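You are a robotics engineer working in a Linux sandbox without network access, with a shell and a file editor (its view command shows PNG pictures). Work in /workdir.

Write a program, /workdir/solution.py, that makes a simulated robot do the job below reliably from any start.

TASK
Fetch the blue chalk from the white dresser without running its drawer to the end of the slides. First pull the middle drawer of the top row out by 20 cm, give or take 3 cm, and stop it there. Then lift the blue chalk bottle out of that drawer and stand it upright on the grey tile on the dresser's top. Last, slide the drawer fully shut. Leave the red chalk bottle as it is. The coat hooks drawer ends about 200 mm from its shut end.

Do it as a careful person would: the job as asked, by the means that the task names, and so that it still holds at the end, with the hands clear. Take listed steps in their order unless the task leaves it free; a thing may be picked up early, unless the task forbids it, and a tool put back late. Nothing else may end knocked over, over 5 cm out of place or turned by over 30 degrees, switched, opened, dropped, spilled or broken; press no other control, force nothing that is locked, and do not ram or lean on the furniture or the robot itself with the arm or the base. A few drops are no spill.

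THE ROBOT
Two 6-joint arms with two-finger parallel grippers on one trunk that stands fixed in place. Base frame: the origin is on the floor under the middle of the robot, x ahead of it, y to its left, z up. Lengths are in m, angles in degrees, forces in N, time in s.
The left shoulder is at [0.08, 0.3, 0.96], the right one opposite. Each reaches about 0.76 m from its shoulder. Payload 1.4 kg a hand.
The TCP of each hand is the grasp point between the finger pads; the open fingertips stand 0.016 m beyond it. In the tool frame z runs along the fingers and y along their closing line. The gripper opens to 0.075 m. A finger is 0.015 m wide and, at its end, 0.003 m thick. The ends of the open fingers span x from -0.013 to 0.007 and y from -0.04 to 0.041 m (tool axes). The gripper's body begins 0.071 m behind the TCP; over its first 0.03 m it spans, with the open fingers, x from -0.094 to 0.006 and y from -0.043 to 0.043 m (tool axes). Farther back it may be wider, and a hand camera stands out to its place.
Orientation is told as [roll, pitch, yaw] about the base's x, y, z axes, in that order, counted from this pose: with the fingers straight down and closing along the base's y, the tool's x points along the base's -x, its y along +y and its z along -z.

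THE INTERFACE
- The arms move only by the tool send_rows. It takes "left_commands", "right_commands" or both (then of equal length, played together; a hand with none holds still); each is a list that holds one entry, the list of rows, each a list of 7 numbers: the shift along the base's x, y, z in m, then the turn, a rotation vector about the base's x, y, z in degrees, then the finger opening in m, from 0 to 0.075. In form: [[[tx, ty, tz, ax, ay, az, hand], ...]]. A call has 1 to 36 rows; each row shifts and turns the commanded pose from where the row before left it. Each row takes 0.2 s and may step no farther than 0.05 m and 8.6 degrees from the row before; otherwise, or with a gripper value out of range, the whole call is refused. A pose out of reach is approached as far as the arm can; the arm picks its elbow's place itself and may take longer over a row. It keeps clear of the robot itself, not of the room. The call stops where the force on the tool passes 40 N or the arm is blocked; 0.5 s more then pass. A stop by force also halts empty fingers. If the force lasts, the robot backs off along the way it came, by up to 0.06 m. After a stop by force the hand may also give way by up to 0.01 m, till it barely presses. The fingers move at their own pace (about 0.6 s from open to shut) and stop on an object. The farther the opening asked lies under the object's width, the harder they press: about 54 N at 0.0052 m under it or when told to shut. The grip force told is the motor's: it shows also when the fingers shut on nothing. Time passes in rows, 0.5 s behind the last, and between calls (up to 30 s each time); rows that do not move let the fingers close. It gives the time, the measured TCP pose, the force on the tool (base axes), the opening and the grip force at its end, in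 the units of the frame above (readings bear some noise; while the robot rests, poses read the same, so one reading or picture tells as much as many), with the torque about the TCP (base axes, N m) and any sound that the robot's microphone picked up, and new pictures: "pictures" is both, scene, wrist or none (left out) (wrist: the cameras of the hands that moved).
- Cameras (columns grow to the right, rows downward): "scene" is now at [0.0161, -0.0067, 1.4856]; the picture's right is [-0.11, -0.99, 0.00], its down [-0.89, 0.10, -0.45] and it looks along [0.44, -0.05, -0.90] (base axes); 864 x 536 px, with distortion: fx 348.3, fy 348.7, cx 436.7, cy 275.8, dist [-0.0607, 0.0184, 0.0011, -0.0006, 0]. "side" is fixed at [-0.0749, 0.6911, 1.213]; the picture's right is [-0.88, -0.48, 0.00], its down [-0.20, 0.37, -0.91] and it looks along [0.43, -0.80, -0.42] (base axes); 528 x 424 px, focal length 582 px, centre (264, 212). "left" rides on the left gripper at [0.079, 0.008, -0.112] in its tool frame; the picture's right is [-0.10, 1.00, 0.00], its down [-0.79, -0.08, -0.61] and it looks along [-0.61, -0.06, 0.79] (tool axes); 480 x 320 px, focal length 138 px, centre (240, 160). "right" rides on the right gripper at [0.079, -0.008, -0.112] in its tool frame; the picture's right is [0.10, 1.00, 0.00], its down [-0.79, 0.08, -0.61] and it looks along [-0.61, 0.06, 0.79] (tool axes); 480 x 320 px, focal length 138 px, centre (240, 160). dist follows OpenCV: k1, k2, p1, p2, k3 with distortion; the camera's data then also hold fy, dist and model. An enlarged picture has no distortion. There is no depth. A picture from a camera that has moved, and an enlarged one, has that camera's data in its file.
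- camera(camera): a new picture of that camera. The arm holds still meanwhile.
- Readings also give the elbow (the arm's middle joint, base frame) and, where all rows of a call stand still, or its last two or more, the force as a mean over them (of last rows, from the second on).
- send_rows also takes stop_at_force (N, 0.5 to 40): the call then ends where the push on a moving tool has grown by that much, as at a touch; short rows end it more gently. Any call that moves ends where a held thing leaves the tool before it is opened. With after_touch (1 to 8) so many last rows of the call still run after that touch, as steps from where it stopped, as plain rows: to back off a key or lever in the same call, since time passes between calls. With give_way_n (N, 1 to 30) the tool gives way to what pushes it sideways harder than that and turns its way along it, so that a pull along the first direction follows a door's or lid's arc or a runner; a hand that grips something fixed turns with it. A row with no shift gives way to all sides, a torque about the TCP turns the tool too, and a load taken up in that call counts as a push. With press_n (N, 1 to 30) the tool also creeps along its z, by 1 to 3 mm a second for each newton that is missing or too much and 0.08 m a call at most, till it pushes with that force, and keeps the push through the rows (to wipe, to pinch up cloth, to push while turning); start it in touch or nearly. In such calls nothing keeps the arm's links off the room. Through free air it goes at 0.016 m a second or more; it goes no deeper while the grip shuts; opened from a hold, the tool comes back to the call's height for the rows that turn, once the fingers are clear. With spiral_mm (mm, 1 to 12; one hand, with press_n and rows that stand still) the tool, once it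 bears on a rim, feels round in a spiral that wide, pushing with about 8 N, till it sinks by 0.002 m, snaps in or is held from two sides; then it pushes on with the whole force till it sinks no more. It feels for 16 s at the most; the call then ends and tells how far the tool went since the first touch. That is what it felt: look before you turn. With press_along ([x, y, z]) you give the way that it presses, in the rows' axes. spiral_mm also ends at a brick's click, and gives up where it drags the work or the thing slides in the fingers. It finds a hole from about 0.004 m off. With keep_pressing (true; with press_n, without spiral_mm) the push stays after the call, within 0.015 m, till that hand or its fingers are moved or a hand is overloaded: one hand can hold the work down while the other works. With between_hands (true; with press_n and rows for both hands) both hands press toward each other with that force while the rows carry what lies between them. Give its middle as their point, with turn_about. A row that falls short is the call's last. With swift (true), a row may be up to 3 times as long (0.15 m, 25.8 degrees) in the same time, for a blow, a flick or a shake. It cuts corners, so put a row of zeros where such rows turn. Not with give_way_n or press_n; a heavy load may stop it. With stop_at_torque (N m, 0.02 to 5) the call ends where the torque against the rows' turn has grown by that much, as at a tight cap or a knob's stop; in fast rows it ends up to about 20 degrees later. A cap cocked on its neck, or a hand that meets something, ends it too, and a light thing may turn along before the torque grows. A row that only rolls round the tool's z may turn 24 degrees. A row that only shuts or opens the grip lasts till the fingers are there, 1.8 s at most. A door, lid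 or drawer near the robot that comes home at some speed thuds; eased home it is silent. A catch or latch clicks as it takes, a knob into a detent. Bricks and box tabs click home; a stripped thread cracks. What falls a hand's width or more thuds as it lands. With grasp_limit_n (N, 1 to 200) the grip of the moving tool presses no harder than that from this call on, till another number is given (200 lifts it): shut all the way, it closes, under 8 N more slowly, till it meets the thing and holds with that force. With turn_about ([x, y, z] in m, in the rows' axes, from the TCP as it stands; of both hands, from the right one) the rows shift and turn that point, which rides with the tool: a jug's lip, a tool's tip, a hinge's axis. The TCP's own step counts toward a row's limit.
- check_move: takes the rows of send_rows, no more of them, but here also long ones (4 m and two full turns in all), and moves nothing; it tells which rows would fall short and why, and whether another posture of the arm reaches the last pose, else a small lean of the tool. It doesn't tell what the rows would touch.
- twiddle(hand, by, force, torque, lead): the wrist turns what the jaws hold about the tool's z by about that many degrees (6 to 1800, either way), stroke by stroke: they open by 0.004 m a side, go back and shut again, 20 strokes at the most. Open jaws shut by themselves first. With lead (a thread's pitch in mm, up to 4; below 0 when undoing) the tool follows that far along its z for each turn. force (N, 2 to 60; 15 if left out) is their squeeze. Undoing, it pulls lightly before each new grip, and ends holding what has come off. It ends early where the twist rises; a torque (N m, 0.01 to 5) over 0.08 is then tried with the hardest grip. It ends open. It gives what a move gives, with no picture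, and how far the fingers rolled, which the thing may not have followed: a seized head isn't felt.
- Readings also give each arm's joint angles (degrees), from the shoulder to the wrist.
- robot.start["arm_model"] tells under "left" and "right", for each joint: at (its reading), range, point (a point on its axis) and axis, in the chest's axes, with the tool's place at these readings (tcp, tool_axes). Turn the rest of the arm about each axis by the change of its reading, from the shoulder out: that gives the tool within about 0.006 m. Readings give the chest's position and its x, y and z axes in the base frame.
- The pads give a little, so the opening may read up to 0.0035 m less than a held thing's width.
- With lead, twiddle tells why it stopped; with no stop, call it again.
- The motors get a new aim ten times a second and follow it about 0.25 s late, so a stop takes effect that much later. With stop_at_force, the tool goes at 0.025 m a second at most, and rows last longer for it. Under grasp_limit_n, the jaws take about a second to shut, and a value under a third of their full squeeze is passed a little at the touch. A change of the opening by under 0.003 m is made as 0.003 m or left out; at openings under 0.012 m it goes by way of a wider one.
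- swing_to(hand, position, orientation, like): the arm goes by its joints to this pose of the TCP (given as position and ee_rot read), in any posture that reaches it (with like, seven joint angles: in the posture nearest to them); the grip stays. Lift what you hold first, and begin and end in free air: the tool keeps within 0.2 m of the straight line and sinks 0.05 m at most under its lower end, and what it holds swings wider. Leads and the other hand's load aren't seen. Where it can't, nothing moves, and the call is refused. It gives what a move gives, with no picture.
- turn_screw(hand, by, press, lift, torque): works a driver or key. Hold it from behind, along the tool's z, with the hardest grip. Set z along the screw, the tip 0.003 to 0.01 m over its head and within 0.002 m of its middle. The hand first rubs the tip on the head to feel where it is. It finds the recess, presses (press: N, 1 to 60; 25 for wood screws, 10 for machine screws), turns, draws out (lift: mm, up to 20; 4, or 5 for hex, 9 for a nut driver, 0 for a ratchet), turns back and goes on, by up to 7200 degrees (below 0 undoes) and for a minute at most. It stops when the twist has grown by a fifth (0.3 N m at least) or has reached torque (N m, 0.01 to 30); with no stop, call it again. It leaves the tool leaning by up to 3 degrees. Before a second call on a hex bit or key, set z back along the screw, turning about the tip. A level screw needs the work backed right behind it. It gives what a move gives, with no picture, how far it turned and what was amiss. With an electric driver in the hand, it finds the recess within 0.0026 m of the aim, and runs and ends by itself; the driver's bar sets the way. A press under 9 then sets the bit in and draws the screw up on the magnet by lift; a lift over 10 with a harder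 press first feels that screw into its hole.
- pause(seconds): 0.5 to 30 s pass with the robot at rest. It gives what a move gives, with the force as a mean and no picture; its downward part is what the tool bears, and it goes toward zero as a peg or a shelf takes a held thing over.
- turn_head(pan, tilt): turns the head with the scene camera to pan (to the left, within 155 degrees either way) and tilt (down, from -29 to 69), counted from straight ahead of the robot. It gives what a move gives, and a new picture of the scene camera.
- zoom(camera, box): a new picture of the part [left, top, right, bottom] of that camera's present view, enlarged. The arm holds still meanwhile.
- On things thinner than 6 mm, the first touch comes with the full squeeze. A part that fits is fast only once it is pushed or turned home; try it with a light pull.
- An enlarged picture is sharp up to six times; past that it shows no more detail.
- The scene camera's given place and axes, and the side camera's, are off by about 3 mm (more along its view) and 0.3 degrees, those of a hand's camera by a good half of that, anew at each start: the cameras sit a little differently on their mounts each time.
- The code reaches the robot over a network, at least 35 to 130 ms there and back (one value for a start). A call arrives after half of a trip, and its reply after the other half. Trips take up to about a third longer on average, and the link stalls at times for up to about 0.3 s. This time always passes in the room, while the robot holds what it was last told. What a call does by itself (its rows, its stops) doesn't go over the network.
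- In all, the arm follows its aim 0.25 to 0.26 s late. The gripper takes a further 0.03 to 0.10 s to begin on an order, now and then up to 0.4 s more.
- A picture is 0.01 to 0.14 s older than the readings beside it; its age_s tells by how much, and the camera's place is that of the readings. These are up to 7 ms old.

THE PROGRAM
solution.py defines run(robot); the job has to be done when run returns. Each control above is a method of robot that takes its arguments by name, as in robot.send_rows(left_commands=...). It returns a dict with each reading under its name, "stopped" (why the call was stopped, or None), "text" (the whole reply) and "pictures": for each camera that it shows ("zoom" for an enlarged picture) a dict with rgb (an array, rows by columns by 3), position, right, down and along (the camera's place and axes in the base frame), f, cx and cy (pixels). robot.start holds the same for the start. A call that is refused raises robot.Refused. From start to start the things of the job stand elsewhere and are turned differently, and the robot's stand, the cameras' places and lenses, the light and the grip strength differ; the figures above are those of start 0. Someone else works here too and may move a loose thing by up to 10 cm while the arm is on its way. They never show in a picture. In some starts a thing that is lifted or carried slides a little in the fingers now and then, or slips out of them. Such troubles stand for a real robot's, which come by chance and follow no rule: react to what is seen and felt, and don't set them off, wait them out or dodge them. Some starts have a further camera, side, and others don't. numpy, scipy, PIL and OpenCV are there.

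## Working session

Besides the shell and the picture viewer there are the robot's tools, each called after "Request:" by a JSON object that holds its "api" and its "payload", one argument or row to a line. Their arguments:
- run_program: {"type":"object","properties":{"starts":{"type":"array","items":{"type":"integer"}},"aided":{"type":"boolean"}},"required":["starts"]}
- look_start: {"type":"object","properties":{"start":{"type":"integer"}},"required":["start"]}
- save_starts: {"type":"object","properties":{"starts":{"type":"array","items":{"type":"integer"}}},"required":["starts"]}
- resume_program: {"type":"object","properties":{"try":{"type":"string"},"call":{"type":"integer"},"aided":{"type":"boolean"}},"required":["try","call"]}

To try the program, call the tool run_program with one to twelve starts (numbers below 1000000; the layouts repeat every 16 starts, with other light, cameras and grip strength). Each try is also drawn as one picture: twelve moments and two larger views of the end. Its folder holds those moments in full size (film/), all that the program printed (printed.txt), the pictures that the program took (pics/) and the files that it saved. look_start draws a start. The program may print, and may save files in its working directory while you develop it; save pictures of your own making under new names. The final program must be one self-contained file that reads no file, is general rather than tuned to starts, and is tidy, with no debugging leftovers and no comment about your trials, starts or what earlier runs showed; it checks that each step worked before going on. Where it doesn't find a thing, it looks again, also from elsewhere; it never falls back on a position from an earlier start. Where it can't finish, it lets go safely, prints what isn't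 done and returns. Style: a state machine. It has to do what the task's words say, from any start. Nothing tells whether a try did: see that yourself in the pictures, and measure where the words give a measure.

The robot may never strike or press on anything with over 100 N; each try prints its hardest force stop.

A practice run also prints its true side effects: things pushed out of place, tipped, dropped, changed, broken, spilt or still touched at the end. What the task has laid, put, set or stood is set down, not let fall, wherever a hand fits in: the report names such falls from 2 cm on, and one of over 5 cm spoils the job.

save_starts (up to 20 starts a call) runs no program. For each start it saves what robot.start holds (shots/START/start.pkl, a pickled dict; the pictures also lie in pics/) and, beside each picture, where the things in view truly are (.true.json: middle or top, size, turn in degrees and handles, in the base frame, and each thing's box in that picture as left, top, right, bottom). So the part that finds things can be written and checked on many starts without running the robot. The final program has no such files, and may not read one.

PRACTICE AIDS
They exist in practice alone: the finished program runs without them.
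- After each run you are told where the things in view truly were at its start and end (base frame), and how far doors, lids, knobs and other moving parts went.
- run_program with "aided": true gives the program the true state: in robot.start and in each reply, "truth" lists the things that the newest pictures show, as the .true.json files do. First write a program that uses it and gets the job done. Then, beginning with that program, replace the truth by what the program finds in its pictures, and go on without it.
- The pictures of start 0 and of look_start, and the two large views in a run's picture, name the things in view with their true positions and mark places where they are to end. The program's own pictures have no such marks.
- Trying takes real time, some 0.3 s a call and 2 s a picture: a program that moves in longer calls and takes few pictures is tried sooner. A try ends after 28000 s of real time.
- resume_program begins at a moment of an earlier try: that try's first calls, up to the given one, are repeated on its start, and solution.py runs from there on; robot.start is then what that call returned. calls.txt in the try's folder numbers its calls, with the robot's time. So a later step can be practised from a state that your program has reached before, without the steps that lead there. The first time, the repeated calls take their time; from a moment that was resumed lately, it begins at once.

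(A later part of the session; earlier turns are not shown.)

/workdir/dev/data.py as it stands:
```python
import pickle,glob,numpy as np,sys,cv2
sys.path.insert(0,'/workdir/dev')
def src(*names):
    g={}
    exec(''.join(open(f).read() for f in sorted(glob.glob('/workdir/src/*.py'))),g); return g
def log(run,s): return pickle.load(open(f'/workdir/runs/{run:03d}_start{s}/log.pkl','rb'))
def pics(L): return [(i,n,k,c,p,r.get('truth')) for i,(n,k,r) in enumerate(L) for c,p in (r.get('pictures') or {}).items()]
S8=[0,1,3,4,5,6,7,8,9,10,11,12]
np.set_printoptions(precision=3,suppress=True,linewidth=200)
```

```bash
cd /workdir && cat src/30_see.py src/40_body.py
```

```text
# --------------------------------------------------------------------------- sight

class Lens:
    """The way from the room to a picture's pixels and back."""

    def __init__(self, picture):
        self.position = np.array(picture["position"], float)
        self.axes = np.array([picture["right"], picture["down"], picture["along"]], float)
        self.focal = np.array([picture["f"], picture.get("fy", picture["f"])], float)
        self.centre = np.array([picture["cx"], picture["cy"]], float)
        self.distortion = np.array(picture.get("dist", np.zeros(5)), float)
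        self.size = np.array(np.shape(picture["rgb"])[1::-1])

    def pixels(self, points):
        q = (points - self.position) @ self.axes.T
        x, y = np.moveaxis(np.clip(q[..., :2] / np.maximum(q[..., 2:], 1e-3), -3, 3), -1, 0)
        k1, k2, p1, p2, k3 = self.distortion
        r2 = x * x + y * y
        scale = 1 + np.polyval([k3, k2, k1, 0], np.minimum(r2, 2.5)) + 2 * (p1 * y + p2 * x)
        return np.stack([x * scale + p2 * r2, y * scale + p1 * r2], axis=-1) * self.focal + self.centre

    def rays(self, pixels):
        flat = (np.asarray(pixels, float) - self.centre) / self.focal
        flat = cv2.undistortPoints(flat.reshape(-1, 1, 2), np.eye(3), self.distortion).reshape(-1, 2)
        return unit(np.c_[flat, np.ones(len(flat))] @ self.axes)

    def at_height(self, rays, z):
        return self.position + rays * (z - self.position[2]) / np.minimum(rays[..., 2:], -1e-3)

    def shows(self, pixels):
        return ((pixels > 1) & (pixels < self.size - 2)).all(axis=-1)

    def hidden(self, points, balls):
        """Which points lie outside the picture or behind one of the spheres."""
        hidden = ~self.shows(self.pixels(points))
        rays, depth = unit(points - self.position), np.linalg.norm(points - self.position, axis=-1)
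        for ball in balls:
            offset = ball[:3] - self.position
            along = rays @ offset
            hidden |= (along > 0) & (along < depth + ball[3]) & (offset @ offset - along ** 2 < ball[3] ** 2)
        return hidden


class View(Lens):
    """A picture, with its colours freed of the camera's cast."""

    def __init__(self, picture):
        super().__init__(picture)
        rgb = cv2.GaussianBlur(np.asarray(picture["rgb"], np.float32), (0, 0), 0.8)
        colour = np.log(rgb + 3)
        colour -= colour[..., 1:2]
        neutral = (np.abs(colour[..., 0] - colour[..., 2]) < 0.2) & (rgb[..., 1] > 50)
        if neutral.mean() > 0.03:
            colour -= np.median(colour[neutral], axis=0)
        self.light = rgb.mean(axis=-1)
        self.warmth = colour[..., 0] - colour[..., 2]
        self.blueness = colour[..., 2]

    def wood(self):
        return (self.warmth > 0.2) & (self.warmth < 0.68)

    def brass(self):
        """How much each pixel looks like a thin yellow thing on a plain ground, from 0 to 1."""
        ground = cv2.morphologyEx(np.maximum(self.warmth, 0), cv2.MORPH_OPEN, np.ones((13, 13)))
        return np.clip((self.warmth - 2 * ground) / 0.5, 0, 1)

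    def chalk_blue(self):
        """The patches of the bottle's deep blue, as rings of pixels."""
        blueness = self.blueness
        labels, count = ndimage.label(ndimage.binary_opening(blueness > np.maximum(-0.4 * self.warmth, 0.13), np.ones((3, 3))))
        index = np.arange(count + 1)
        peak = np.array(ndimage.maximum(ndimage.minimum_filter(blueness, 3), labels, index))
        cores = labels * (blueness > 0.45 * peak[labels])
        blue, cold = (ndimage.sum(image, cores, index) for image in (blueness, -self.warmth))
        return outlines(((index > 0) & (peak > 0.22) & (blue > 0.46 * cold) & (blue < cold))[cores])[:20]

    def sample(self, image, points):
        """The image's values where the points appear; 0 outside the picture."""
        pixel = np.moveaxis(self.pixels(points), -1, 0)[::-1]
        return ndimage.map_coordinates(np.asarray(image, np.float32), pixel, order=1)


def outline_distance(position, rays, solids):
    """How far (in metres, at the solids) rays from a camera pass outside convex solids."""
    found = []
    for points in solids:
        sight = unit(points - position).mean(axis=0)
        frame = np.vstack([np.linalg.svd([sight])[2][1:], unit(sight)])
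        corners, flat = (points - position) @ frame.T, rays @ frame.T
        depth = corners[:, 2].mean()
        corners, flat = (v[:, :2] / np.maximum(v[:, 2:], 1e-3) for v in (corners, flat))
        hull = corners[cv2.convexHull(corners.astype(np.float32), returnPoints=False).ravel()]
        normals = unit((np.roll(hull, -1, axis=0) - hull)[:, ::-1] * [1, -1] + 1e-12)
        found.append(depth * (flat @ normals.T - dot(hull, normals)).max(axis=1))
    return np.min(found, axis=0)


def fit_outline(view, pixels, solids, pivot, doubt):
    """Shift and turn solids about a pivot till their outline runs through the pixels.

    doubt holds the expected size of the shift (m) and of the turn (radians) along each base axis.
    Pixels may lie inside the outline, where something covers a part, but hardly outside it.
    Returns the motion, as a shift and a matrix, and the share of the pixels that lie on the outline.
    """
    rays = view.rays(pixels[::len(pixels) // 150 + 1])
    doubt = np.asarray(doubt, float)
    grain = max(0.0007, np.linalg.norm(solids[0].mean(axis=0) - view.position) / view.focal[0])

    def motion(x):
        turn = turned(np.eye(3), x[3:] * doubt[3:])
        return pivot + x[:3] * doubt[:3] - turn @ pivot, turn

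    def misses(x):
        shift, turn = motion(x)
        return outline_distance(view.position, rays, [shift + solid @ turn.T for solid in solids])

    def residuals(x, reach):
        miss = misses(x)
        soft = np.where(miss > 0, 3 * reach, reach)
        return np.r_[miss / np.hypot(1, miss / soft) / reach * np.sqrt(OUTLINE_WORTH / len(rays)), x]

    x = np.zeros(6)
    for reach in (12 * grain, 4 * grain, 1.5 * grain):
        x = least_squares(residuals, x, args=(reach,), diff_step=1e-3, xtol=1e-3, ftol=1e-4, max_nfev=25).x
    return motion(x), np.mean(np.abs(misses(x)) < 2 * grain)


def outlines(mask):
    """The rings of pixels round a mask's patches, the largest first."""
    found = cv2.findContours(ndimage.binary_dilation(mask).astype(np.uint8), cv2.RETR_EXTERNAL, cv2.CHAIN_APPROX_NONE)[0]
    return [c[:, 0] for c in sorted(found, key=cv2.contourArea, reverse=True) if len(c) >= 16]


def find_dresser(view):
    """The dresser, from its three rows of three handles under a wooden top; None if not seen."""
    brass, wood = view.brass(), view.wood()
    column, row, along = grid([-1, 0, 1], [0, 1, 2], np.linspace(-POST_SIDE, POST_SIDE, 5))
    bars = np.c_[0 * row, column * COLUMN_PITCH + along, HANDLE_Z - row * ROW_PITCH]
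    depth, side = grid(np.linspace(0.05, 0.45, 4), np.linspace(-0.95, 0.95, 20))
    top, wood_expected = np.c_[depth, side, TOP_Z + 0 * side], np.where(np.abs(side) < TOP_HALF, 1, -1)

    def seen(image, local, poses):
        inward, left = level(poses[:, 2:]), level(poses[:, 2:] + 90)
        points = (poses * [1, 1, 0])[:, None] + inward * local[:, :1] + left * local[:, 1:2] + UP * local[:, 2:]
        return view.sample(image, points)

    patches = outlines(brass > 0.4)[:80]
    if not patches:
        return None
    places = view.at_height(view.rays([patch.mean(axis=0) for patch in patches]), HANDLE_Z)
    index, yaw = grid(range(len(places)), np.arange(-100, 101, 2))
    poses = np.c_[places[index.astype(int), :2], yaw]
    rating = seen(cv2.dilate(brass, np.ones((9, 9))), bars, poses).mean(axis=1)
    rating += 2 * (seen(wood, top, poses) * wood_expected).mean(axis=1)
    pose = poses[np.argmax(rating)]
    for step in (0.003, 0.001):
        poses = pose + step * np.column_stack(grid(*[range(-6, 7)] * 3)) * [1, 1, 150]
        hits = seen(cv2.GaussianBlur(brass, (0, 0), 1.0), bars, poses)
        pose, hits = poses[np.argmax(hits.sum(axis=1))], hits[np.argmax(hits.sum(axis=1))]
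    handles = hits.reshape(3, 3, -1).mean(axis=-1) > 0.25
    return Room(pose * [1, 1, 0], pose[2]) if handles.sum() >= 5 and handles[1, 0] else None


def rough_opening(view, room):
    """How far the drawer stands out, by where its handle shows; None if it doesn't."""
    openings = np.arange(-0.012, 0.34, 0.003)
    shape = [(0, y, HANDLE_Z) for y in np.linspace(-POST_SIDE, POST_SIDE, 7)]
    shape += [(x, y, HANDLE_Z) for x in (0.012, 0.024) for y in (-POST_SIDE, POST_SIDE)]
    hits = view.sample(view.brass(), room.world(shape) - room.inward * openings[:, None, None]).mean(axis=1)
    return openings[np.argmax(hits)] if hits.max() > 0.5 else None


def match_handle(view, room, opening, pivot, doubt):
    """The motion that takes the handle to where a close view shows it; None if it isn't seen."""
    middle = room.handle(opening)
    posts = [middle + room.left * side for side in (-POST_SIDE, POST_SIDE)]
    solids = [cylinder(post, post + room.inward * FRONT, POST_RADIUS) for post in posts]
    solids.append(cylinder(middle - room.left * BAR_HALF, middle + room.left * BAR_HALF, BAR_RADIUS))
    for patch in outlines(view.warmth > 0.5)[:8]:
        if np.percentile(outline_distance(view.position, view.rays(patch), solids), 90) < 0.035:
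            motion, share = fit_outline(view, patch, solids, pivot, doubt)
            if share > 0.7 and np.ptp(view.rays(patch) @ room.left) * np.linalg.norm(middle - view.position) > 0.06:
                return motion
    return None


def survey_top(view, room, covers):
    """Map what stands on the top; returns the tile, or None. Spheres in covers may hide parts."""
    shape = np.round((-2 * MAP_LOW * [0, 1] + [TOP_BACK - TOP_EDGE, 0]) / MAP_CELL).astype(int) + 1
    cells = MAP_LOW + MAP_CELL * np.moveaxis(np.indices(shape), 0, -1)
    points = room.world(np.dstack([cells, np.full(shape, TILE_Z)]))
    shown = ~view.hidden(points, covers)
    wood = shown & (view.sample(view.wood(), points) > 0.5)
    light, warmth = view.sample(view.light, points), view.sample(view.warmth, points)
    wood_light = ndimage.gaussian_filter(light * wood, 20) / np.maximum(ndimage.gaussian_filter(1.0 * wood, 20), 1e-6)
    grey = shown & (np.abs(warmth) < 0.2) & (light > 0.3 * wood_light) & (light < TILE_SHADE * wood_light)
    tile = match_tile(grey, shown & ~grey, wood, points, room)

    standing = shown & ~(wood & (warmth > 0.68 * np.median(warmth[wood] if wood.any() else 0)))
    if tile is not None:
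        standing &= tile.margin(points) < -0.012
    standing[:5], standing[-8:], standing[:, :5], standing[:, -5:] = False, False, False, False
    standing = ndimage.binary_closing(ndimage.binary_opening(standing, np.ones((3, 3))), np.ones((7, 7)))
    room.note_clutter(ndimage.binary_opening(standing, np.ones((7, 7))), shown)
    return tile


def match_tile(grey, other, wood, points, room):
    """The square of the tile's size that is most grey inside, with most wood around it."""
    reach = int((TILE_HALF + 0.012) * np.sqrt(2) / MAP_CELL) + 1
    offsets = MAP_CELL * np.dstack([*np.indices((2 * reach + 1,) * 2) - reach, np.zeros((2 * reach + 1,) * 2)])

    def total(mask, stencil):
        return cv2.filter2D(np.float32(mask), -1, np.float32(stencil), borderType=cv2.BORDER_CONSTANT)

    best, best_rating = None, 0.3
    for yaw in np.arange(0, 90, 3.0):
        margin = Tile(np.zeros(3), yaw).margin(offsets)
        inside, around = margin > 0, (margin <= 0) & (margin > -0.012)
        rating = (total(1.0 * grey - 2.0 * other, inside) + total(1.0 * wood - 2.0 * grey, around)) / (margin > -0.012).sum()
        cell = np.unravel_index(np.argmax(rating), rating.shape)
        if rating[cell] > best_rating:
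            best, best_rating = Tile(points[cell], room.yaw + yaw), rating[cell]
    return best


def hull_of(patches):
    """Evenly spaced pixels on the convex hull of some patches."""
    corners = cv2.convexHull(np.vstack(patches))[:, 0]
    corners = np.vstack([corners, corners[:1]])
    run = np.r_[0, np.cumsum(np.linalg.norm(np.diff(corners, axis=0), axis=1))]
    return np.column_stack([np.interp(np.linspace(0, run[-1], 120), run, column) for column in corners.T])


def blue_edges(view, bottle, reach):
    """The pixels within reach (m) of a bottle's outline at which the blue falls off most steeply."""
    ring = hull_of([view.pixels(bottle.body()).astype(np.float32)])
    outward = unit(np.gradient(ring, axis=0)[:, ::-1] * [1, -1])
    reach *= view.focal[0] / np.linalg.norm(bottle.at(BOTTLE_BODY / 2) - view.position)
    lines = ring[:, None] + outward[:, None] * np.arange(-reach - 1, reach + 1, 0.5)[:, None]
    profiles = ndimage.map_coordinates(view.blueness, lines.T[::-1], order=1, mode="nearest").T
    fall = -ndimage.gaussian_filter(profiles, (0.7, 2), order=(0, 1), mode="nearest")
    return lines[np.arange(len(ring)), fall.argmax(axis=1)][fall.max(axis=1) > 0.015]


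def match_bottle(view, bottle, pivot, doubt):
    """The motion that takes the bottle to where it shows, near its place; None if it isn't seen there."""
    patches = [patch for patch in view.chalk_blue()
               if np.percentile(outline_distance(view.position, view.rays(patch), [bottle.body()]), 80) < 0.03]
    patches = [patch for patch in patches if cv2.contourArea(patch) > 0.1 * cv2.contourArea(patches[0])]
    if not patches:
        return None
    edges = hull_of(patches)
    for reach in (0.01, 0.006, 0.003, None):
        edges = edges[view.shows(edges)]
        if len(edges) < 30:
            return None
        motion, share = fit_outline(view, edges, [bottle.body()], pivot, doubt)
        if reach:
            edges = blue_edges(view, bottle.in_base(*motion), reach)
    return motion if share > 0.6 else None


def blue_over(view, room, floor):
    """The blue patches that are seen in the drawer or on the top, as floor says."""
    return [patch for patch in view.chalk_blue() if sees_floor(view, room, floor, view.rays([patch.mean(axis=0)]))[0]]


def sees_floor(view, room, floor, rays):
    """Which rays go into the open drawer or over the top, as floor says."""
    if floor > FLOOR_Z:
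        inward, side, _ = room.local(view.at_height(rays, TOP_Z)).T
        return (inward > TOP_EDGE - 0.01) & (np.abs(side) < 1.3 * TOP_HALF)
    inward, side, _ = room.local(view.at_height(rays, FRONT_TOP)).T
    return (inward > FRONT + 0.005 - room.opening) & (inward < TOP_EDGE) & (np.abs(side) < COLUMN_PITCH / 2)


def find_bottle(view, room, floor):
    """The blue bottle, standing or lying on the floor at this height; None if it isn't seen."""
    patches = blue_over(view, room, floor)
    if not patches:
        return None
    places = view.at_height(view.rays([patch.mean(axis=0) for patch in patches]), floor + BOTTLE_RADIUS)
    sights = unit(places - view.position)
    apart = np.linalg.norm(sights - sights[0], axis=1) * np.linalg.norm(places[0] - view.position)
    hull = hull_of([patch for patch, distance in zip(patches, apart) if distance < BOTTLE_BODY])
    rays = view.rays(hull)

    rim = view.at_height(rays, floor + BOTTLE_BODY)
    away = unit((rim.mean(axis=0) - view.position) * [1, 1, 0])
    far = rim[rim @ away > (rim @ away).max() - 0.01].mean(axis=0)
    guesses = [Bottle(far - 0.85 * BOTTLE_RADIUS * away - BOTTLE_BODY * UP, UP)]
    flat = view.at_height(rays, floor + BOTTLE_RADIUS)
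    middle = flat.mean(axis=0)
    length = np.linalg.svd(flat - middle)[2][0]
    guesses += [Bottle(middle + axis * (((flat - middle) @ axis).max() - BOTTLE_BODY - 0.005), axis) for axis in (length, -length)]

    white = (np.abs(view.warmth) < 0.25) & (view.light > 0.5 * np.median(view.light))
    best, best_rating = None, 0.85
    for guess in guesses:
        doubt = [0.03, 0.03, 1e-4, 1e-4, 1e-4, 1e-4 if guess.upright() else 0.4]
        motion, share = fit_outline(view, hull, [guess.body()], guess.at(BOTTLE_BODY), doubt)
        bottle = guess.in_base(*motion)
        nozzle = np.vstack([cylinder(*bottle.at(np.array([0.126, 0.134])), 0.007), cylinder(*bottle.at(np.array([0.14, 0.15])), 0.002)])
        shown = sees_floor(view, room, floor, unit(nozzle - view.position))
        rating = share + 0.6 * np.where(shown, view.sample(white, nozzle), 0.4).mean() + 0.1 * bottle.upright()
        if rating > best_rating:
            best, best_rating = bottle, rating
    return best


# --------------------------------------------------------------------------- the robot

class Trouble(Exception):
    """A step cannot be carried out as planned."""


class Hand:
    """One arm: what it reads, what it was told to hold, and how far it truly is from its reading."""

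    def __init__(self, robot, name):
        self.robot, self.name, self.reading = robot, name, robot.start
        self.side = 1 if name == "left" else -1
        self.arm = Arm(robot.start["arm_model"][name], np.array(robot.start["chest position"], float))
        self.grip, self.aim, self.error = WIDE_OPEN, self.read(), (np.zeros(3), np.eye(3))

    def read(self):
        turn = Rotation.from_euler("xyz", self.reading[self.name + "_ee_rot"], degrees=True)
        return np.array(self.reading[self.name + "_position"], float), turn.as_matrix() @ TOOL_AT_ZERO

    def pose(self):
        p, axes = self.read()
        return p + axes @ self.error[0], axes @ self.error[1]

    def wrist(self):
        p, axes = self.pose()
        return p + axes @ self.arm.wrist_in_tool

    def correct(self, shift, turn):
        """Take in that the hand is truly where this motion takes it."""
        (p, axes), (read_p, read_axes) = self.pose(), self.read()
        self.error = (shift + turn @ p - read_p) @ read_axes, read_axes.T @ turn @ axes

    def start_afresh(self):
        """Forget the error; the hand, empty and in free air, is at its aim."""
        self.aim, self.error = self.read(), (np.zeros(3), np.eye(3))

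    def lag(self):
        return self.aim[0] - self.read()[0]

    def width(self):
        return self.reading[self.name + "_width"]

    def force(self):
        return np.array(self.reading[self.name + "_force"], float)

    def spheres(self):
        """Spheres (x, y, z, radius) over the arm as it stands, from its base to its fingertips."""
        p, axes = self.pose()
        _, centres, radii = self.arm.solve(p, axes)
        balls = hand_spheres(self.width())
        upper_arm = np.c_[np.linspace(centres[-1], self.arm.base, 6), np.full(6, 0.06)]
        return np.vstack([np.c_[centres, radii], upper_arm, np.c_[p + balls[:, :3] @ axes.T, balls[:, 3]]])

    def play(self, rows, **options):
        """Play rows and keep track of the aim; tells whether all were played with the arm's links clear."""
        was_leaning = "leant on" in self.reading["text"]
        self.reading = self.robot.send_rows(**{self.name + "_commands": [np.asarray(rows).tolist()]}, **options)
        self.grip, text = rows[-1][6], self.reading["text"]
        if self.reading["stopped"]:
            self.aim = self.read()
            return False
        short = re.search(r"out of reach.*?row (\d+)", text)
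        played = rows[:int(short[1])] if short else rows
        for row in played:
            self.aim = self.aim[0] + row[:3], turned(self.aim[1], np.radians(row[3:6]))
        return len(played) == len(rows) and (was_leaning or "leant on" not in text)

    def set_grip(self, opening, **options):
        self.play([[0.0] * 6 + [opening]], **options)

    def rows(self, p, axes, step):
        """Rows that lead the aim along poses, starting and ending gently."""
        p, axes = np.vstack([self.aim[0], p]), np.concatenate([[self.aim[1]], axes])
        count = int(np.ceil(path_run(p, axes)[-1] / step)) + 2
        pace = np.minimum(np.minimum(np.arange(1, count + 1), np.arange(count, 0, -1)), 3)
        p, axes = resample(p, axes, np.r_[0, np.cumsum(pace)] / pace.sum())
        return np.c_[np.diff(p, axis=0), np.degrees(turn_between(axes[:-1], axes[1:])), np.full(count, self.grip)]

    def can_aim(self, p, axes):
        """Whether the robot itself finds the straight way to this aim within reach."""
        rows = self.rows([p], [axes], 0.03)
        return "fall short" not in self.robot.check_move(**{self.name + "_commands": [rows.tolist()]})["text"]

    def follow(self, p, axes, step):
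        """Lead the aim along poses; tells whether it got to the last one."""
        rows = self.rows(p, axes, step)
        return all(self.play(part) for part in np.array_split(rows, int(np.ceil(len(rows) / 36))))

    def glide(self, p, axes, step):
        return self.follow([p], [axes], step)

    def nudge(self, shift, step):
        return self.glide(self.aim[0] + shift, self.aim[1], step)

    def steer(self, p, axes, step):
        """Lead the tool along poses, aiming off by as much as it now hangs off its aim."""
        most = MOST_LAG_LOADED if self.grip == 0 else MOST_LAG
        lag = self.lag() / max(1, np.linalg.norm(self.lag()) / (0.7 * most))
        twist = turn_between(self.read()[1], self.aim[1])
        axes = axes @ self.error[1].T
        p, axes = p - axes @ self.error[0] + lag, turned(axes, twist)
        if not self.follow(self.arm.within_reach(p, axes), axes, step):
            raise Trouble(f"the {self.name} arm was stopped: {self.reading['stopped'] or 'it can go no farther'}")
        if np.linalg.norm(self.lag()) > most:
            self.glide(self.read()[0] + lag, turned(self.read()[1], twist), 0.01)
            if np.linalg.norm(self.lag()) > most:  # it gave way freely, so it is the record of the aim that is off
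                self.aim = self.read()
            raise Trouble(f"the {self.name} hand is held back")

    def track(self, path, start=0, end=None):
        """Follow a path in stretches, the shorter and slower the less room there is."""
        run = path_run(path.p, path.axes)
        end = len(run) - 1 if end is None else end
        while start < end:
            stretch = np.clip(6 * np.minimum.accumulate(path.gap[start:end + 1]) - 0.03, 0.02, 0.3)
            count = max(1, np.sum(run[start:end + 1] - run[start] <= stretch) - 1)
            part = slice(start + 1, start + count + 1)
            self.steer(path.p[part], path.axes[part], np.clip(stretch[count] / 5, 0.008, 0.03))
            start += count

    def draw_back(self, shift):
        """Move straight on in short stretches, keeping to the line."""
        p, axes = self.pose()
        for share in (0.15, 0.35, 0.65, 1):
            self.steer(p[None] + share * shift, axes[None], 0.008)

    def settle(self, p, axes, within=0.002):
        """Bring the tool, in free air, to a pose nearby."""
        for _ in range(4):
            now_p, now_axes = self.pose()
            if np.linalg.norm(p - now_p) < within and np.linalg.norm(turn_between(now_axes, axes)) < np.radians(2):
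                break
            self.steer(p[None], axes[None], 0.008)

    def touch_down(self, farthest):
        """Sink till what is held bears on something; tells whether it did."""
        top = self.read()[0][2]
        free_lag = self.lag()[2]
        while top - self.read()[0][2] < farthest:
            before = self.read()[0][2]
            if not self.nudge(-0.005 * UP, 0.005):
                return False
            if before - self.read()[0][2] > 0.0025:
                free_lag = self.lag()[2]
            elif free_lag - self.lag()[2] > 0.011:
                return self.nudge(0.006 * UP, 0.005)
        return False


class Eyes:
    """The head's camera and those of the hands."""

    def __init__(self, robot, hands):
        self.robot, self.pan, self.scene = robot, None, View(robot.start["pictures"]["scene"])
        self.mounts = {hand: (Lens(robot.start["pictures"][hand.name]), *hand.read()) for hand in hands}

    def look(self, pan):
        """A new view from the head, turned to this pan."""
        reply = self.robot.camera(camera="scene") if pan == self.pan else self.robot.turn_head(pan=float(pan), tilt=HEAD_TILT)
        self.pan, self.scene = pan, View(reply["pictures"]["scene"])
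        return self.scene

    def close_up(self, points, margin, hand=None):
        """An enlarged view of points, from the head or from a hand; None if they are out of sight.

        A hand's view is set where the hand truly is, as far as that is known.
        """
        around = (points[:, None] + margin * np.vstack([np.eye(3), -np.eye(3)])).reshape(-1, 3)
        lens = self.scene
        if hand:
            (lens, start_p, start_axes), (p, axes) = self.mounts[hand], hand.pose()
            around = start_p + (around - p) @ axes @ start_axes.T
        if lens.hidden(around, []).mean() > 0.7:
            return None
        pixels = np.clip(lens.pixels(around), 0, lens.size)
        half = lens.size * np.clip((np.ptp(pixels, axis=0) / lens.size).max(), 1 / 6, 1) / 2
        middle = np.clip((pixels.min(axis=0) + pixels.max(axis=0)) / 2, half, lens.size - half)
        box = [int(round(v)) for v in (*(middle - half), *(middle + half))]
        view = View(self.robot.zoom(camera=hand.name if hand else "scene", box=box)["pictures"]["zoom"])
        if hand:
            turn = axes @ hand.read()[1].T
            view.position, view.axes = p + turn @ (view.position - hand.read()[0]), view.axes @ turn.T
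        return view
```

```bash
cd /workdir && cat src/50_job.py; ls dev runs
```

```text
# --------------------------------------------------------------------------- the job

class Job:
    """The state machine. Each state does one step, checks it and returns the next state."""

    def __init__(self, robot):
        self.robot = robot
        self.hands = [Hand(robot, name) for name in ("left", "right")]
        self.eyes = Eyes(robot, self.hands)
        self.room = self.planner = None
        self.ahead = 0.0  # the head's pan toward the dresser
        self.bottle = None  # where it was last seen or stood
        self.held = None  # the bottle in the tool's frame, while it is carried
        self.hold = None  # the grip that a hand is at, or is about to reach
        self.source = None  # the grip that the bottle was taken with
        self.mark = OPEN_WISHED  # how far the drawer is to stand out
        self.drag = MOST_DRAG  # the force that it takes to slide the drawer
        self.by_edge = False  # whether the drawer is taken by its front's edge
        self.failed_holds = []
        self.opened = self.delivered = self.shut = False
        self.visits = Counter()

    def run(self):
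        state = self.find_dresser
        while state:
            self.visits[state] += 1
            if self.visits[state] > MOST_VISITS:
                print(f"Too many attempts at: {state.__name__}.")
                return self.give_up()
            try:
                state = state()
            except (Trouble, self.robot.Refused) as trouble:
                print(f"{state.__name__}: {trouble}")
                state = self.recover

    # ---- states: the dresser and its drawer

    def find_dresser(self):
        """Find the dresser, draw the arms aside and measure where the shut handle is."""
        for hand in self.hands:
            p, axes = hand.read()
            hand.glide(hand.arm.base + 0.25 * unit((p - hand.arm.base) * [1, 1, 0]), axes, 0.03)
        self.room = find_dresser(self.eyes.scene)
        for pan in (0, 35, -35, 70, -70):
            self.room = self.room or find_dresser(self.eyes.look(pan))
        if not self.room:
            raise Trouble("no dresser in sight")
        for hand in self.hands:
            self.park(hand)
        self.ahead = bearing(self.room.origin)
        self.room = find_dresser(self.eyes.look(self.ahead)) or self.room
        self.room.origin = self.see_handle(0.0) * [1, 1, 0]
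        self.mark = self.room.free_travel()
        return self.grip_drawer

    def grip_drawer(self):
        """Take the handle; or the front's upper edge, where the robot's plate leaves little room at the handle."""
        room = self.room
        hands = self.nearest_first()
        cramped = self.handle_hold(hands[0])[1] < 0.02
        self.by_edge = room.opening > HALF_SHUT + 0.02 and cramped if self.delivered else room.opening > HALF_SHUT - 0.02
        holds = [self.edge_hold(hand) if self.by_edge else self.handle_hold(hand)[0] for hand in hands]
        hold, path = self.first_approach(holds, np.c_[room.bar(), np.full(9, BAR_RADIUS)])
        hand = hold.hand
        self.home_in(hold, path, self.sight_handle, (0.12, STANDOFF, 0.03))
        hand.set_grip(0.0, grasp_limit_n=200)
        if abs(hand.width() - (FRONT_INSIDE - FRONT if self.by_edge else 2 * BAR_RADIUS)) > 0.006:
            raise Trouble("the fingers missed the drawer")
        self.failed_holds = []
        return self.push_shut if self.delivered and not self.by_edge else self.slide

    def slide(self):
        """Slide the drawer to its mark, or as far as the robot's plate lets the hand go."""
        hand, room = self.hold.hand, self.room
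        mark = HALF_SHUT if self.delivered else self.mark
        tilts = np.arange(0, -26, -2.0) if self.by_edge else np.arange(35, 10, -2.0)
        zero = room.opening + hand.read()[0] @ room.inward
        for _ in range(12):
            before, force = room.opening, abs(hand.force() @ room.inward)
            room.opening = zero - (hand.read()[0] + ARM_STRETCH * hand.force()) @ room.inward
            moved = abs(room.opening - before) > 0.01
            stuck = not moved and force > self.drag + STUCK_FORCE
            if moved or stuck:
                self.drag = force
            if stuck or abs(mark - room.opening) < 0.003 or hand.width() < BAR_RADIUS:
                break
            aim = hand.aim[0] - room.inward * np.clip(mark - room.opening, -0.04, 0.04)
            axes = next((axes for axes in self.off_plate(hand, aim, tilts) if hand.can_aim(aim, axes)), None)
            if axes is None or not hand.glide(aim, axes, 0.008):
                break
        return self.leave_drawer

    def push_shut(self):
        """Slide the drawer in, ease it home and press till it gives no further."""
        hand, room = self.hold.hand, self.room
        zero, pressed = room.opening + hand.read()[0] @ room.inward, 0.0
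        for _ in range(40):
            before = room.opening
            stride = np.clip(room.opening - 0.015, 0.005, 0.04)
            axes = next(iter(self.off_plate(hand, hand.read()[0], np.arange(45, 10, -2.0))), self.hold.axes)
            if not hand.glide(hand.aim[0] + room.inward * stride, axes, 0.008 if stride > 0.01 else 0.001):
                break
            room.opening = zero - hand.read()[0] @ room.inward
            pressed = pressed + stride if before - room.opening < 0.45 * stride and room.opening < 0.03 else 0.0
            if pressed > 0.004 + 0.01 * self.visits[self.push_shut] or -hand.force() @ room.inward > MOST_PUSH:
                break
        room.opening = max(room.opening, 0.0)
        return self.leave_drawer

    def leave_drawer(self):
        """Stop pulling or pushing, then let go."""
        hand = self.hold.hand
        self.hold = self.edge_hold(hand) if self.by_edge else self.handle_hold(hand)[0]
        hand.glide(hand.read()[0], self.hold.axes @ hand.error[1].T, 0.008)
        self.back_out()
        return self.check_drawer

    def check_drawer(self):
        room = self.room
        rough = rough_opening(self.eyes.look(self.ahead), room)
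        room.opening = (room.origin - self.see_handle(room.opening if rough is None else rough)) @ room.inward
        self.shut = room.opening < SHUT_WITHIN * np.clip(self.visits[self.push_shut], 1, 3)
        if self.delivered:
            return self.survey if self.shut else self.grip_drawer
        least = self.mark - 0.01 if self.visits[self.slide] < 3 and not self.opened else OPEN_LEAST
        if not least <= room.opening <= OPEN_MOST:
            return self.grip_drawer
        self.opened = True
        return self.survey

    # ---- states: the bottle

    def survey(self):
        """Look for the bottle, the tile and what stands near; decide what is left to do."""
        room = self.room
        bottle = tile = None
        for aside in (0, 25, -25):
            if not (bottle and tile):
                self.eyes.look(self.ahead + aside)
                bottle = bottle or self.see_bottle()
                tile = tile or self.see_tile(bottle)
        self.bottle, room.tile = bottle, tile
        if tile is None or (bottle is None and self.shut):
            raise Trouble("the tile or the bottle is not in sight")
        if bottle is None or not (bottle.upright() or bottle.foot[2] > TOP_UNDER):
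            self.delivered = False
            return self.search_drawer
        wanted = BOTTLE_RADIUS if self.visits[self.set_down] < 3 else BOTTLE_RADIUS / 2
        self.delivered = bottle.upright() and bottle.foot[2] > TOP_UNDER and tile.margin(bottle.foot) > wanted
        if self.delivered:
            return self.finish if self.shut else self.grip_drawer
        return self.grasp

    def search_drawer(self):
        """Look into the drawer from above with a hand's camera, which takes its bearings from the handle."""
        room = self.room
        hand = self.nearest_first()[self.visits[self.search_drawer] % 3 == 0]
        axes = bar_jaws(room.yaw, 20.0, hand.side)
        self.travel(hand, room.world([0.02 - room.opening, 0.03 * hand.side, TOP_Z + 0.06]), axes)
        motion = self.sight_handle(hand)
        if motion:
            hand.correct(*undone(motion))
        self.travel(hand, room.world([0.15 - room.opening, 0.03 * hand.side, TOP_Z + 0.06]), axes)
        self.bottle = find_bottle(self.eyes.close_up(room.inside(FLOOR_Z), 0.02, hand), room, FLOOR_Z)
        self.park(hand)
        if self.bottle is None:
            raise Trouble("the blue bottle is not in sight")
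        return self.grasp

    def grasp(self):
        room, bottle = self.room, self.bottle
        self.planner = Planner(self.hands, room)
        holds = self.planner.grasps(bottle)
        if not holds and bottle.foot[2] < TOP_UNDER and room.opening < OPEN_MOST - 0.01:
            self.mark = min(room.opening + 0.01, OPEN_MOST - 0.004)
            return self.grip_drawer
        hold, path = self.first_approach(holds, bottle.spheres())
        hand = hold.hand
        self.home_in(hold, path, self.sight_bottle, (0.18, 0.11, STANDOFF, 0.03))
        hand.set_grip(0.0, grasp_limit_n=BOTTLE_SQUEEZE)
        if abs(hand.width() - 2 * BOTTLE_RADIUS) > 0.007:
            raise Trouble("the fingers missed the bottle")
        self.held, self.bottle, self.source, self.failed_holds = bottle.in_tool(*hand.pose()), None, hold, []
        self.see_held()
        return self.carry

    def carry(self):
        """Take the bottle to just above the best place for it."""
        hand, held = self.hold.hand, self.held
        checker = self.checker(hand, load=held.spheres())
        p, axes = hand.pose()
        lifted = p + 0.012 * UP, axes
        for hold in self.planner.places(hand, held)[:12] + [self.source]:
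            path = checker.route(lifted, checker.over(hold))
            if path:
                break
        else:
            raise Trouble("no way to a place for the bottle")
        hand.settle(*lifted, 0.005)
        hand.track(path)
        self.hold = hold
        return self.line_up

    def line_up(self):
        """Before the bottle goes down, see how it sits in the fingers and whether the tile is still there."""
        hand, room, held = self.hold.hand, self.room, self.held
        spot = held.in_base(self.hold.p, self.hold.axes).foot
        self.see_held()
        if spot[2] > FLOOR_Z + 0.1:
            self.eyes.look(self.ahead)
            tile = self.see_tile(self.held.in_base(*hand.pose()))
            if tile and np.linalg.norm(tile.middle - room.tile.middle) > 0.02:
                room.tile = tile
                self.planner = Planner(self.hands, room)
                return self.carry
            expected = self.held.in_base(*hand.pose())
            motion = match_bottle(self.eyes.close_up(expected.body(), 0.035), expected, hand.wrist(), HAND_DOUBT)
            if motion:
                hand.correct(*motion)
        axes = turned(self.hold.axes, least_turn(self.hold.axes @ self.held.axis, UP))
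        self.hold = self.hold._replace(p=spot - axes @ self.held.foot, axes=axes)
        return self.set_down

    def set_down(self):
        hand, p, axes = self.hold[:3]
        hand.settle(*self.checker(hand).over(self.hold), 0.004)
        hand.steer(p[None] + 0.018 * UP, axes[None], 0.006)
        hand.steer(p[None] + 0.012 * UP, axes[None], 0.006)
        if not hand.touch_down(0.05):
            raise Trouble("the bottle found no footing")
        hand.correct(UP * (p + axes @ self.held.foot - self.held.in_base(*hand.pose()).foot), np.eye(3))
        self.note_release()
        self.back_out()
        return self.survey

    # ---- states: the end

    def recover(self):
        """After trouble: go on carrying a bottle that is still held; else clear the way and look again."""
        if self.room is None or self.visits[self.grip_drawer] == 0:
            return self.find_dresser
        if self.held:
            if self.hold.hand.width() > BOTTLE_RADIUS:
                return self.carry
            self.note_release()
        if self.hold:
            self.failed_holds.append(self.hold)
            self.back_out()
        for hand in self.hands:
            self.park(hand)
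        return self.check_drawer

    def finish(self):
        print("Done: the blue chalk stands on the tile and the drawer is shut.")

    def give_up(self):
        """Stand a held bottle on what lies below it, let go, and tell what is left to do."""
        try:
            if self.held and (self.hold.hand.width() < BOTTLE_RADIUS or self.hold.hand.touch_down(0.35)):
                self.note_release()
            if self.hold and not self.held:
                self.back_out()
        except (Trouble, self.robot.Refused) as trouble:
            print(f"give_up: {trouble}")
        steps = [("pull the drawer out by 20 cm", self.opened), ("stand the blue chalk on the tile", self.delivered),
                 ("shut the drawer", self.delivered and self.shut), ("check the result", False)]
        print("Not done: " + "; ".join(step for step, done in steps if not done) + ".")

    # ---- looking

    def see_handle(self, opening):
        view = self.eyes.close_up(self.room.bar(opening), 0.06)
        middle = self.room.handle(opening)
        motion = view and match_handle(view, self.room, opening, middle, [0.03, 0.03] + [1e-4] * 4)
        if motion is None:
            raise Trouble("the handle is not in sight")
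        return motion[0] + motion[1] @ middle

    def see_tile(self, bottle):
        covers = [hand.spheres() for hand in self.hands] + ([bottle.spheres()] if bottle else [])
        return survey_top(self.eyes.scene, self.room, np.vstack(covers) + [0, 0, 0, 0.02])

    def see_bottle(self):
        """The bottle, from close views of the places where it may be; None if the head doesn't see it."""
        room, scene = self.room, self.eyes.scene
        places = [(FLOOR_Z, room.inside(FRONT_TOP), 0.01)] * (not self.shut)
        places += [(TOP_Z, scene.at_height(scene.rays([patch.mean(axis=0)]), TOP_Z + 0.06), 0.13)
                   for patch in blue_over(scene, room, TOP_Z)[:4]]
        if self.bottle and self.bottle.foot[2] > FLOOR_Z + 0.1:
            places.insert(0, (TOP_Z, self.bottle.body(), 0.08))
        for floor, points, margin in places:
            view = self.eyes.close_up(points, margin)
            bottle = view and find_bottle(view, room, floor)
            if bottle and floor == TOP_Z and room.tile and room.tile.margin(bottle.foot) > 0:
                return find_bottle(view, room, TILE_Z) or bottle
            if bottle:
                return bottle
        return None

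    def sight_handle(self, hand):
        """The motion that takes the handle to where it seems to be for a hand's camera; or None."""
        view = self.eyes.close_up(self.room.bar(), 0.035, hand)
        return view and match_handle(view, self.room, self.room.opening, hand.wrist(), HAND_DOUBT)

    def sight_bottle(self, hand):
        """The motion that takes the bottle to where it seems to be for a hand's camera; or None."""
        view = self.eyes.close_up(self.bottle.body(), 0.035, hand)
        return view and match_bottle(view, self.bottle, hand.wrist(), HAND_DOUBT)

    def see_held(self):
        """Measure how the bottle sits between the pads."""
        hand = self.hold.hand
        expected = self.held.in_base(*hand.pose())
        view = self.eyes.close_up(expected.body(), 0.02, hand)
        motion = view and match_bottle(view, expected, hand.pose()[0], [0.008] * 3 + [0.08] * 3)
        if motion:
            seen = expected.in_base(*motion).in_tool(*hand.pose())
            self.held = Bottle(seen.foot * [1, 0, 1], unit(seen.axis * [1, 0, 1]))

    # ---- moving

    def nearest_first(self):
        """The hands, by their distance from the drawer."""
        handle = self.room.handle(self.room.opening)
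        return sorted(self.hands, key=lambda hand: np.linalg.norm(hand.arm.base - handle) + 0.01 * hand.side)

    def checker(self, hand, things=None, load=None):
        others = [other.spheres() for other in self.hands if other is not hand] + ([] if things is None else [things])
        return Checker(hand.arm, self.room, hand.grip if load is None else hand.width(), np.vstack(others), load)

    def off_plate(self, hand, p, tilts):
        """The tool's axes on the drawer, for those tilts that keep hand and wrist off the robot's plate."""
        axes = bar_jaws(self.room.yaw, tilts, hand.side) @ hand.error[1].T
        _, centres, radii = self.checker(hand).spheres(p, axes)
        return axes[(box_distance(*np.moveaxis(centres, -1, 0), *PLATE_BOX) - radii).min(axis=1) > 0.004]

    def handle_hold(self, hand):
        """The hold on the handle that has most room between plate and drawer; and that room."""
        room = self.room
        bar, tilts = room.handle(room.opening), np.arange(35, 9, -1.0)
        axes, ways = bar_jaws(room.yaw, tilts, hand.side), -leaning(room.yaw, tilts - 6)
        on_way = bar + np.multiply.outer(np.linspace(0, STANDOFF, 5), ways)
        checker = Checker(hand.arm, room, AROUND_BAR)
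        checker.balls = checker.balls[checker.balls[:, 2] < -0.03]  # the fingertips have the same room at any tilt
        gap = checker.margins(on_way, np.repeat([axes], 5, axis=0))[1].min(axis=0)
        best = np.argmax(np.minimum(gap, 0.03))
        return Hold(hand, bar + 0.002 * axes[best, :, 2], axes[best], ways[best], AROUND_BAR), gap[best]

    def edge_hold(self, hand):
        room = self.room
        p = room.world([(FRONT + FRONT_INSIDE) / 2 - room.opening, 0, FRONT_TOP - 0.022])
        return Hold(hand, p, bar_jaws(room.yaw, 0.0, hand.side), UP, AROUND_BOTTLE)

    def first_approach(self, holds, thing):
        """The first hold that hasn't failed and that a path leads to, past the thing's spheres; and that path."""
        fresh = [hold for hold in holds if not any(alike(hold, failed) for failed in self.failed_holds)]
        for hold in fresh[:10] + holds[:10]:
            hand, before = hold.hand, (hold.p + STANDOFF * hold.way, hold.axes)
            if hand.arm.solve(hold.p, hold.axes)[0] < 0:
                continue
            if hand.grip != hold.opening:
                hand.set_grip(hold.opening)
            route = self.checker(hand, thing).route(hand.pose(), before)
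            if route:
                last = self.checker(hand).straight(before, (hold.p, hold.axes))
                return hold, Path(*(np.concatenate(parts) for parts in zip(route, last)))
        raise Trouble("no clear way for the hand")

    def home_in(self, hold, path, sight, distances):
        """Follow a path to a hold; at these distances from it, sight tells where the thing shows."""
        hand, run, at = hold.hand, path_run(path.p, path.axes), 0
        for distance in distances:
            stop = np.searchsorted(run, run[-1] - distance - 1e-4)
            self.hold = hold if distance < STANDOFF else None
            hand.track(path, at, stop)
            at, motion = stop, sight(hand)
            if motion is None and distance == STANDOFF:
                raise Trouble("the thing is not where it was")
            if motion:
                shift, turn = undone(motion)
                if np.linalg.norm(shift + turn @ hand.pose()[0] - hand.read()[0]) > MOST_OFF:
                    raise Trouble("the thing has been moved")
                hand.correct(shift, turn)
            hand.settle(path.p[at], path.axes[at], 0.002 + 0.03 * distance)
        hand.track(path, at)
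        hand.settle(hold.p, hold.axes, 0.003)

    def note_release(self):
        """The bottle is no longer carried; expect it on what lies below."""
        self.bottle, self.held = Bottle(self.room.below(self.held.in_base(*self.hold.hand.pose()).foot), UP), None

    def back_out(self):
        """Open the fingers, leave the hold the way that it was reached, and park."""
        (hand, p, _, way, opening), self.hold = self.hold, None
        hand.set_grip(opening)
        if np.linalg.norm(hand.pose()[0] - p) < STANDOFF:
            hand.draw_back(STANDOFF * way)
        self.park(hand)

    def travel(self, hand, p, axes):
        """Take an empty hand through free air to a pose."""
        things = [np.c_[self.room.bar(), np.full(9, BAR_RADIUS)]] + ([self.bottle.spheres()] if self.bottle else [])
        path = self.checker(hand, np.vstack(things)).route(hand.pose(), (p, axes))
        if path is None:
            raise Trouble(f"no clear way for the {hand.name} hand")
        hand.track(path)

    def park(self, hand):
        """Put the hand beside the robot, where it hides nothing."""
        azimuth = hand.side * np.clip(hand.side * self.room.yaw + 40, 25, 100)
        p = hand.arm.base + 0.24 * level(azimuth)
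        if np.linalg.norm(hand.pose()[0] - p) > 0.04:
            self.travel(hand, p, level_jaws(azimuth, 10.0))
        hand.start_afresh()


def run(robot):
    Job(robot).run()
dev:
a.png
b.png
base.py
c1.py
data.py
ed.py
gaps.py
gm.py
h1.py
h2.py
harness.py
kin.py
lg.sh
m0.png
m1.png
m2.png
m3.png
mk.sh
mont.py
none.py
off.py
ov.py
p1.py
p2.py
p3.py
p4.py
p5.py
p6.py
p7.py
p8.py
p9.py
pr.py
pr2.py
q1.py
q2.py
q3.py
q4.py
seg.sh
sets.py
sm.py
src_019
src_old
t1.py
t2.py
t3.py
t4.py
t5.py
topple.py
tr.py
w0.png
w10.png

runs:
002_start2
003_start0
003_start10
003_start2
003_start7
004_start7
005_start10
005_start6
006_start13
007_start12
008_start0
008_start1
008_start10
008_start11
008_start12
008_start3
008_start4
008_start5
008_start6
008_start7
008_start8
008_start9
009_start0
010_start0
011_start0
012_start0
013_start0
014_start0
014_start1
014_start3
015_start13
015_start15
015_start3
015_start6
016_start10
016_start11
016_start12
016_start14
016_start2
016_start4
016_start5
016_start7
016_start8
016_start9
017_start0
017_start11
017_start2
018_start16
018_start17
018_start19
018_start22
018_start23
018_start24
018_start25
018_start26
018_start29
018_start31
018_start36
018_start46
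019_start25
019_start35
019_start38
019_start39
019_start45
019_start55
```

```bash
cd /workdir/dev && cat sets.py harness.py none.py topple.py mk.sh; python3 sets.py 16 18 19
```

```text
# per release of the bottle: true tilt and foot height just before, and shove during the grasp
from data import *
def blue(r):
    for t in r.get('truth') or []:
        if t['name']=='chalk bottle' and not(abs(t['yaw']+90)<1 and abs(t['centre'][2]-.92)<.001): return t
for f in sorted(sum([glob.glob(f'/workdir/runs/{int(r):03d}_start*/log.pkl') for r in sys.argv[1:]],[])):
    L=pickle.load(open(f,'rb')); out=[]; last=None
    for i,(n,k,r) in enumerate(L):
        if n=='send_rows' and i>1:
            h='left' if 'left_commands' in k else 'right'; rows=k[h+'_commands'][0]; pr=[x for m,_,x in L[:i] if m=='send_rows']
            if pr and len(rows)==1 and rows[0][6]>.06 and .04<pr[-1][h+'_width']<.056 and last:
                fl=min((.593,.84,.849),key=lambda z:abs(z-last['foot_top_z'][0])); after=blue(r) or last
                out.append(f"[{i}] tilt{last['tilt']} h{(last['foot_top_z'][0]-after['foot_top_z'][0])*1000:.0f}")
        last=blue(r) or last
    print(f.split('/')[-2][1:].replace('_start',':'),*out,end=' | ')


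# ---- dev harness
import pickle, time, functools
np.set_printoptions(precision=4, suppress=True, linewidth=220)
class Logged:
    def __init__(s, robot):
        s._r = robot; s.start = robot.start; s.Refused = robot.Refused; s.log = [('start', {}, robot.start)]; s.f = open('log.txt', 'w'); s.job=None; s.truth={}
    def note(s, *a):
        print(*a, file=s.f, flush=True)
    def __getattr__(s, name):
        fn = getattr(s._r, name)
        def call(**k):
            r = fn(**k); s.log.append((name, k, r))
            for t in r.get('truth') or []:
                s.truth[t['name']+str(t.get('colour',''))]=t
            if name == 'send_rows':
                for h in ('left', 'right'):
                    if h + '_commands' in k:
                        rows = np.array(k[h + '_commands'][0]); lag=''
                        if s.job:
                            H=[x for x in s.job.hands if x.name==h][0]; lag=((H.aim[0]+rows[:,:3].sum(0)-r[h+'_position'])*1000).round(0)
                        extra = [l for l in r['text'].split('\n') if not l.startswith(('t:', 'left_', 'right_', 'chest', 'head', 'left joints', 'right joints'))]
                        s.note(f"  [{len(s.log)-1}] t{r['t']} {h[0]} n{len(rows)} d{(rows[:,:3].sum(0)*1000).round(0)} a{rows[:,3:6].sum(0).round(0)} g{rows[-1,6]:.3f} ->", r[h + '_position'], r[h + '_ee_rot'], 'lag',lag, 'F', r[h + '_force'], 'w', r[h + '_width'], r[h + '_grip_force'], r['stopped'] or '', extra or '')
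            elif name!='check_move' or 'short' in r['text']: s.note(f"  [{len(s.log)-1}] {name}", k if name != 'check_move' else r['text'])
            return r
        return call
    def save(s):
        pickle.dump(s.log, open('log.pkl', 'wb'))
def fmt(o,room=None):
    if isinstance(o,Bottle): return f"B{o.foot.round(4)}{o.axis.round(3)}"
    if isinstance(o,Tile): return f"T{o.middle.round(4)}"
    if isinstance(o,Hold):
        z=o.axes[:,2]; y=o.axes[:,1]
        return f"H {o.hand.name} {o.p.round(3)} az{(np.degrees(np.arctan2(y[1],y[0]))+90)%360-180:.0f} t{np.degrees(np.arctan2(-o.axes[2,0],-z[2])):.0f} way{np.degrees(np.arccos(o.way[2])):.0f}"
    if isinstance(o,tuple): return '('+', '.join(fmt(x) for x in o)+')'
    if isinstance(o,(Path,View)): return ''
    return str(o)
def run(robot):
    robot=Logged(robot); job=Job(robot); robot.job=job; G=globals(); fits=[]
    def wrap(owner,name,state=False):
        fn=getattr(owner,name) if owner is not None else G[name]
        @functools.wraps(fn)
        def w(*a,**k):
            if state: robot.note('STATE',name,f'cpu{time.process_time():.0f}')
            try: r=fn(*a,**k)
            except Trouble as e:
                robot.note('TROUBLE',name,e); raise
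            errs=[((h.error[0]*1000).round(1),np.degrees(Rotation.from_matrix(h.error[1]).as_rotvec()).round(1)) for h in job.hands if h.error[0].any()]
            if state: robot.note('  END',name,'opening',job.room and round(job.room.opening,4),'bottle',fmt(job.bottle),'held',fmt(job.held),'hold',fmt(job.hold),fmt(job.room and job.room.tile),'err',errs)
            elif name=='correct': robot.note('  ERR',errs)
            else:
                if name=='match_bottle': bs=(a[1],r and a[1].in_base(*r))
                elif name=='find_bottle': bs=(None,r)
                else: bs=(None,None)
                robot.note('  SEE',name,fmt(bs) if 'bottle' in name else fmt(r) if name=='survey_top' else r and (r[0]+r[1]@a[1].handle(a[2]),np.degrees(Rotation.from_matrix(r[1]).as_rotvec()).round(1)))
                fits.append((len(robot.log)-1,name,a[0].position,a[0].axes,[x and (x.foot,x.axis) for x in bs]))
            return r
        if owner is None: G[name]=w
        else: setattr(owner,name,w)
    for n in 'find_dresser grip_drawer slide push_shut leave_drawer check_drawer survey search_drawer grasp carry line_up set_down recover finish give_up'.split():
        if hasattr(Job,n): wrap(Job,n,True)
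    for n in 'match_handle match_bottle find_bottle survey_top'.split(): wrap(None,n)
    wrap(Hand,'correct')
    try: (G['go'](robot,job) if 'go' in G else job.run())
    finally: robot.save(); pickle.dump(fits,open('fits.pkl','wb'))


def go(robot,job):
    carry=Job.carry; state={'n':0}
    def sab(self):
        state['n']+=1
        if state['n']>1: return carry(self)
        hand=self.hold.hand; p,axes=hand.pose()
        hand.settle(p+0.012*UP,axes,0.005)
        tilt=np.degrees(np.arccos(-axes[2,2])); d=np.radians(32 if tilt>42 else -32)
        hand.glide(hand.aim[0],turned(hand.aim[1],axes[:,1]*d),0.01)
        hand.set_grip(AROUND_BOTTLE)
        hand.glide(hand.aim[0]+0.03*UP,turned(hand.aim[1],-axes[:,1]*d),0.01)
        raise Trouble('sabotage')
    sab.__name__='carry'; Job.carry=sab
    rec=Job.recover
    def rec2(self):
        if state['n']==1 and self.held: self.note_release()
        return rec(self)
    Job.recover=rec2
    job.run()
#!/bin/bash
cd /workdir; if [ -z "$1" ]; then cat src/*.py > solution.py; else cat src/*.py dev/harness.py "$@" > solution.py; fi; python3 -c "import ast;ast.parse(open('solution.py').read())"
16:10 [134] tilt3 h0 | 16:11 [81] tilt7 h-1 | 16:12 [82] tilt4 h-1 | 16:14 [87] tilt1 h0 | 16:2 [89] tilt3 h-1 | 16:4 [128] tilt3 h-1 | 16:5 [92] tilt3 h-1 [133] tilt6 h-1 | 16:7 [92] tilt7 h-1 | 16:8 [93] tilt5 h0 [133] tilt6 h-1 | 16:9 [128] tilt3 h-1 [172] tilt4 h-1 | 18:16 [110] tilt12 h0 | 18:17 [87] tilt8 h-1 [131] tilt3 h0 | 18:19 [106] tilt5 h-1 [146] tilt1 h0 | 18:22 [115] tilt2 h0 | 18:23 [91] tilt7 h-1 | 18:24 [89] tilt4 h0 [130] tilt6 h0 | 18:25 [93] tilt3 h0 [139] tilt0 h8 | 18:26 [121] tilt1 h0 | 18:29 [135] tilt1 h0 [180] tilt4 h0 | 18:31 [119] tilt1 h0 [164] tilt5 h0 | 18:36 [90] tilt3 h0 | 18:46 [84] tilt1 h0 | 19:25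 [90] tilt3 h-1 [135] tilt6 h-1 | 19:35 [107] tilt4 h0 [149] tilt1 h0 | 19:38 [115] tilt4 h8 | 19:39 [113] tilt2 h0 | 19:45 [110] tilt3 h0 [156] tilt7 h-1 | 19:55 [86] tilt1 h0 | 
```

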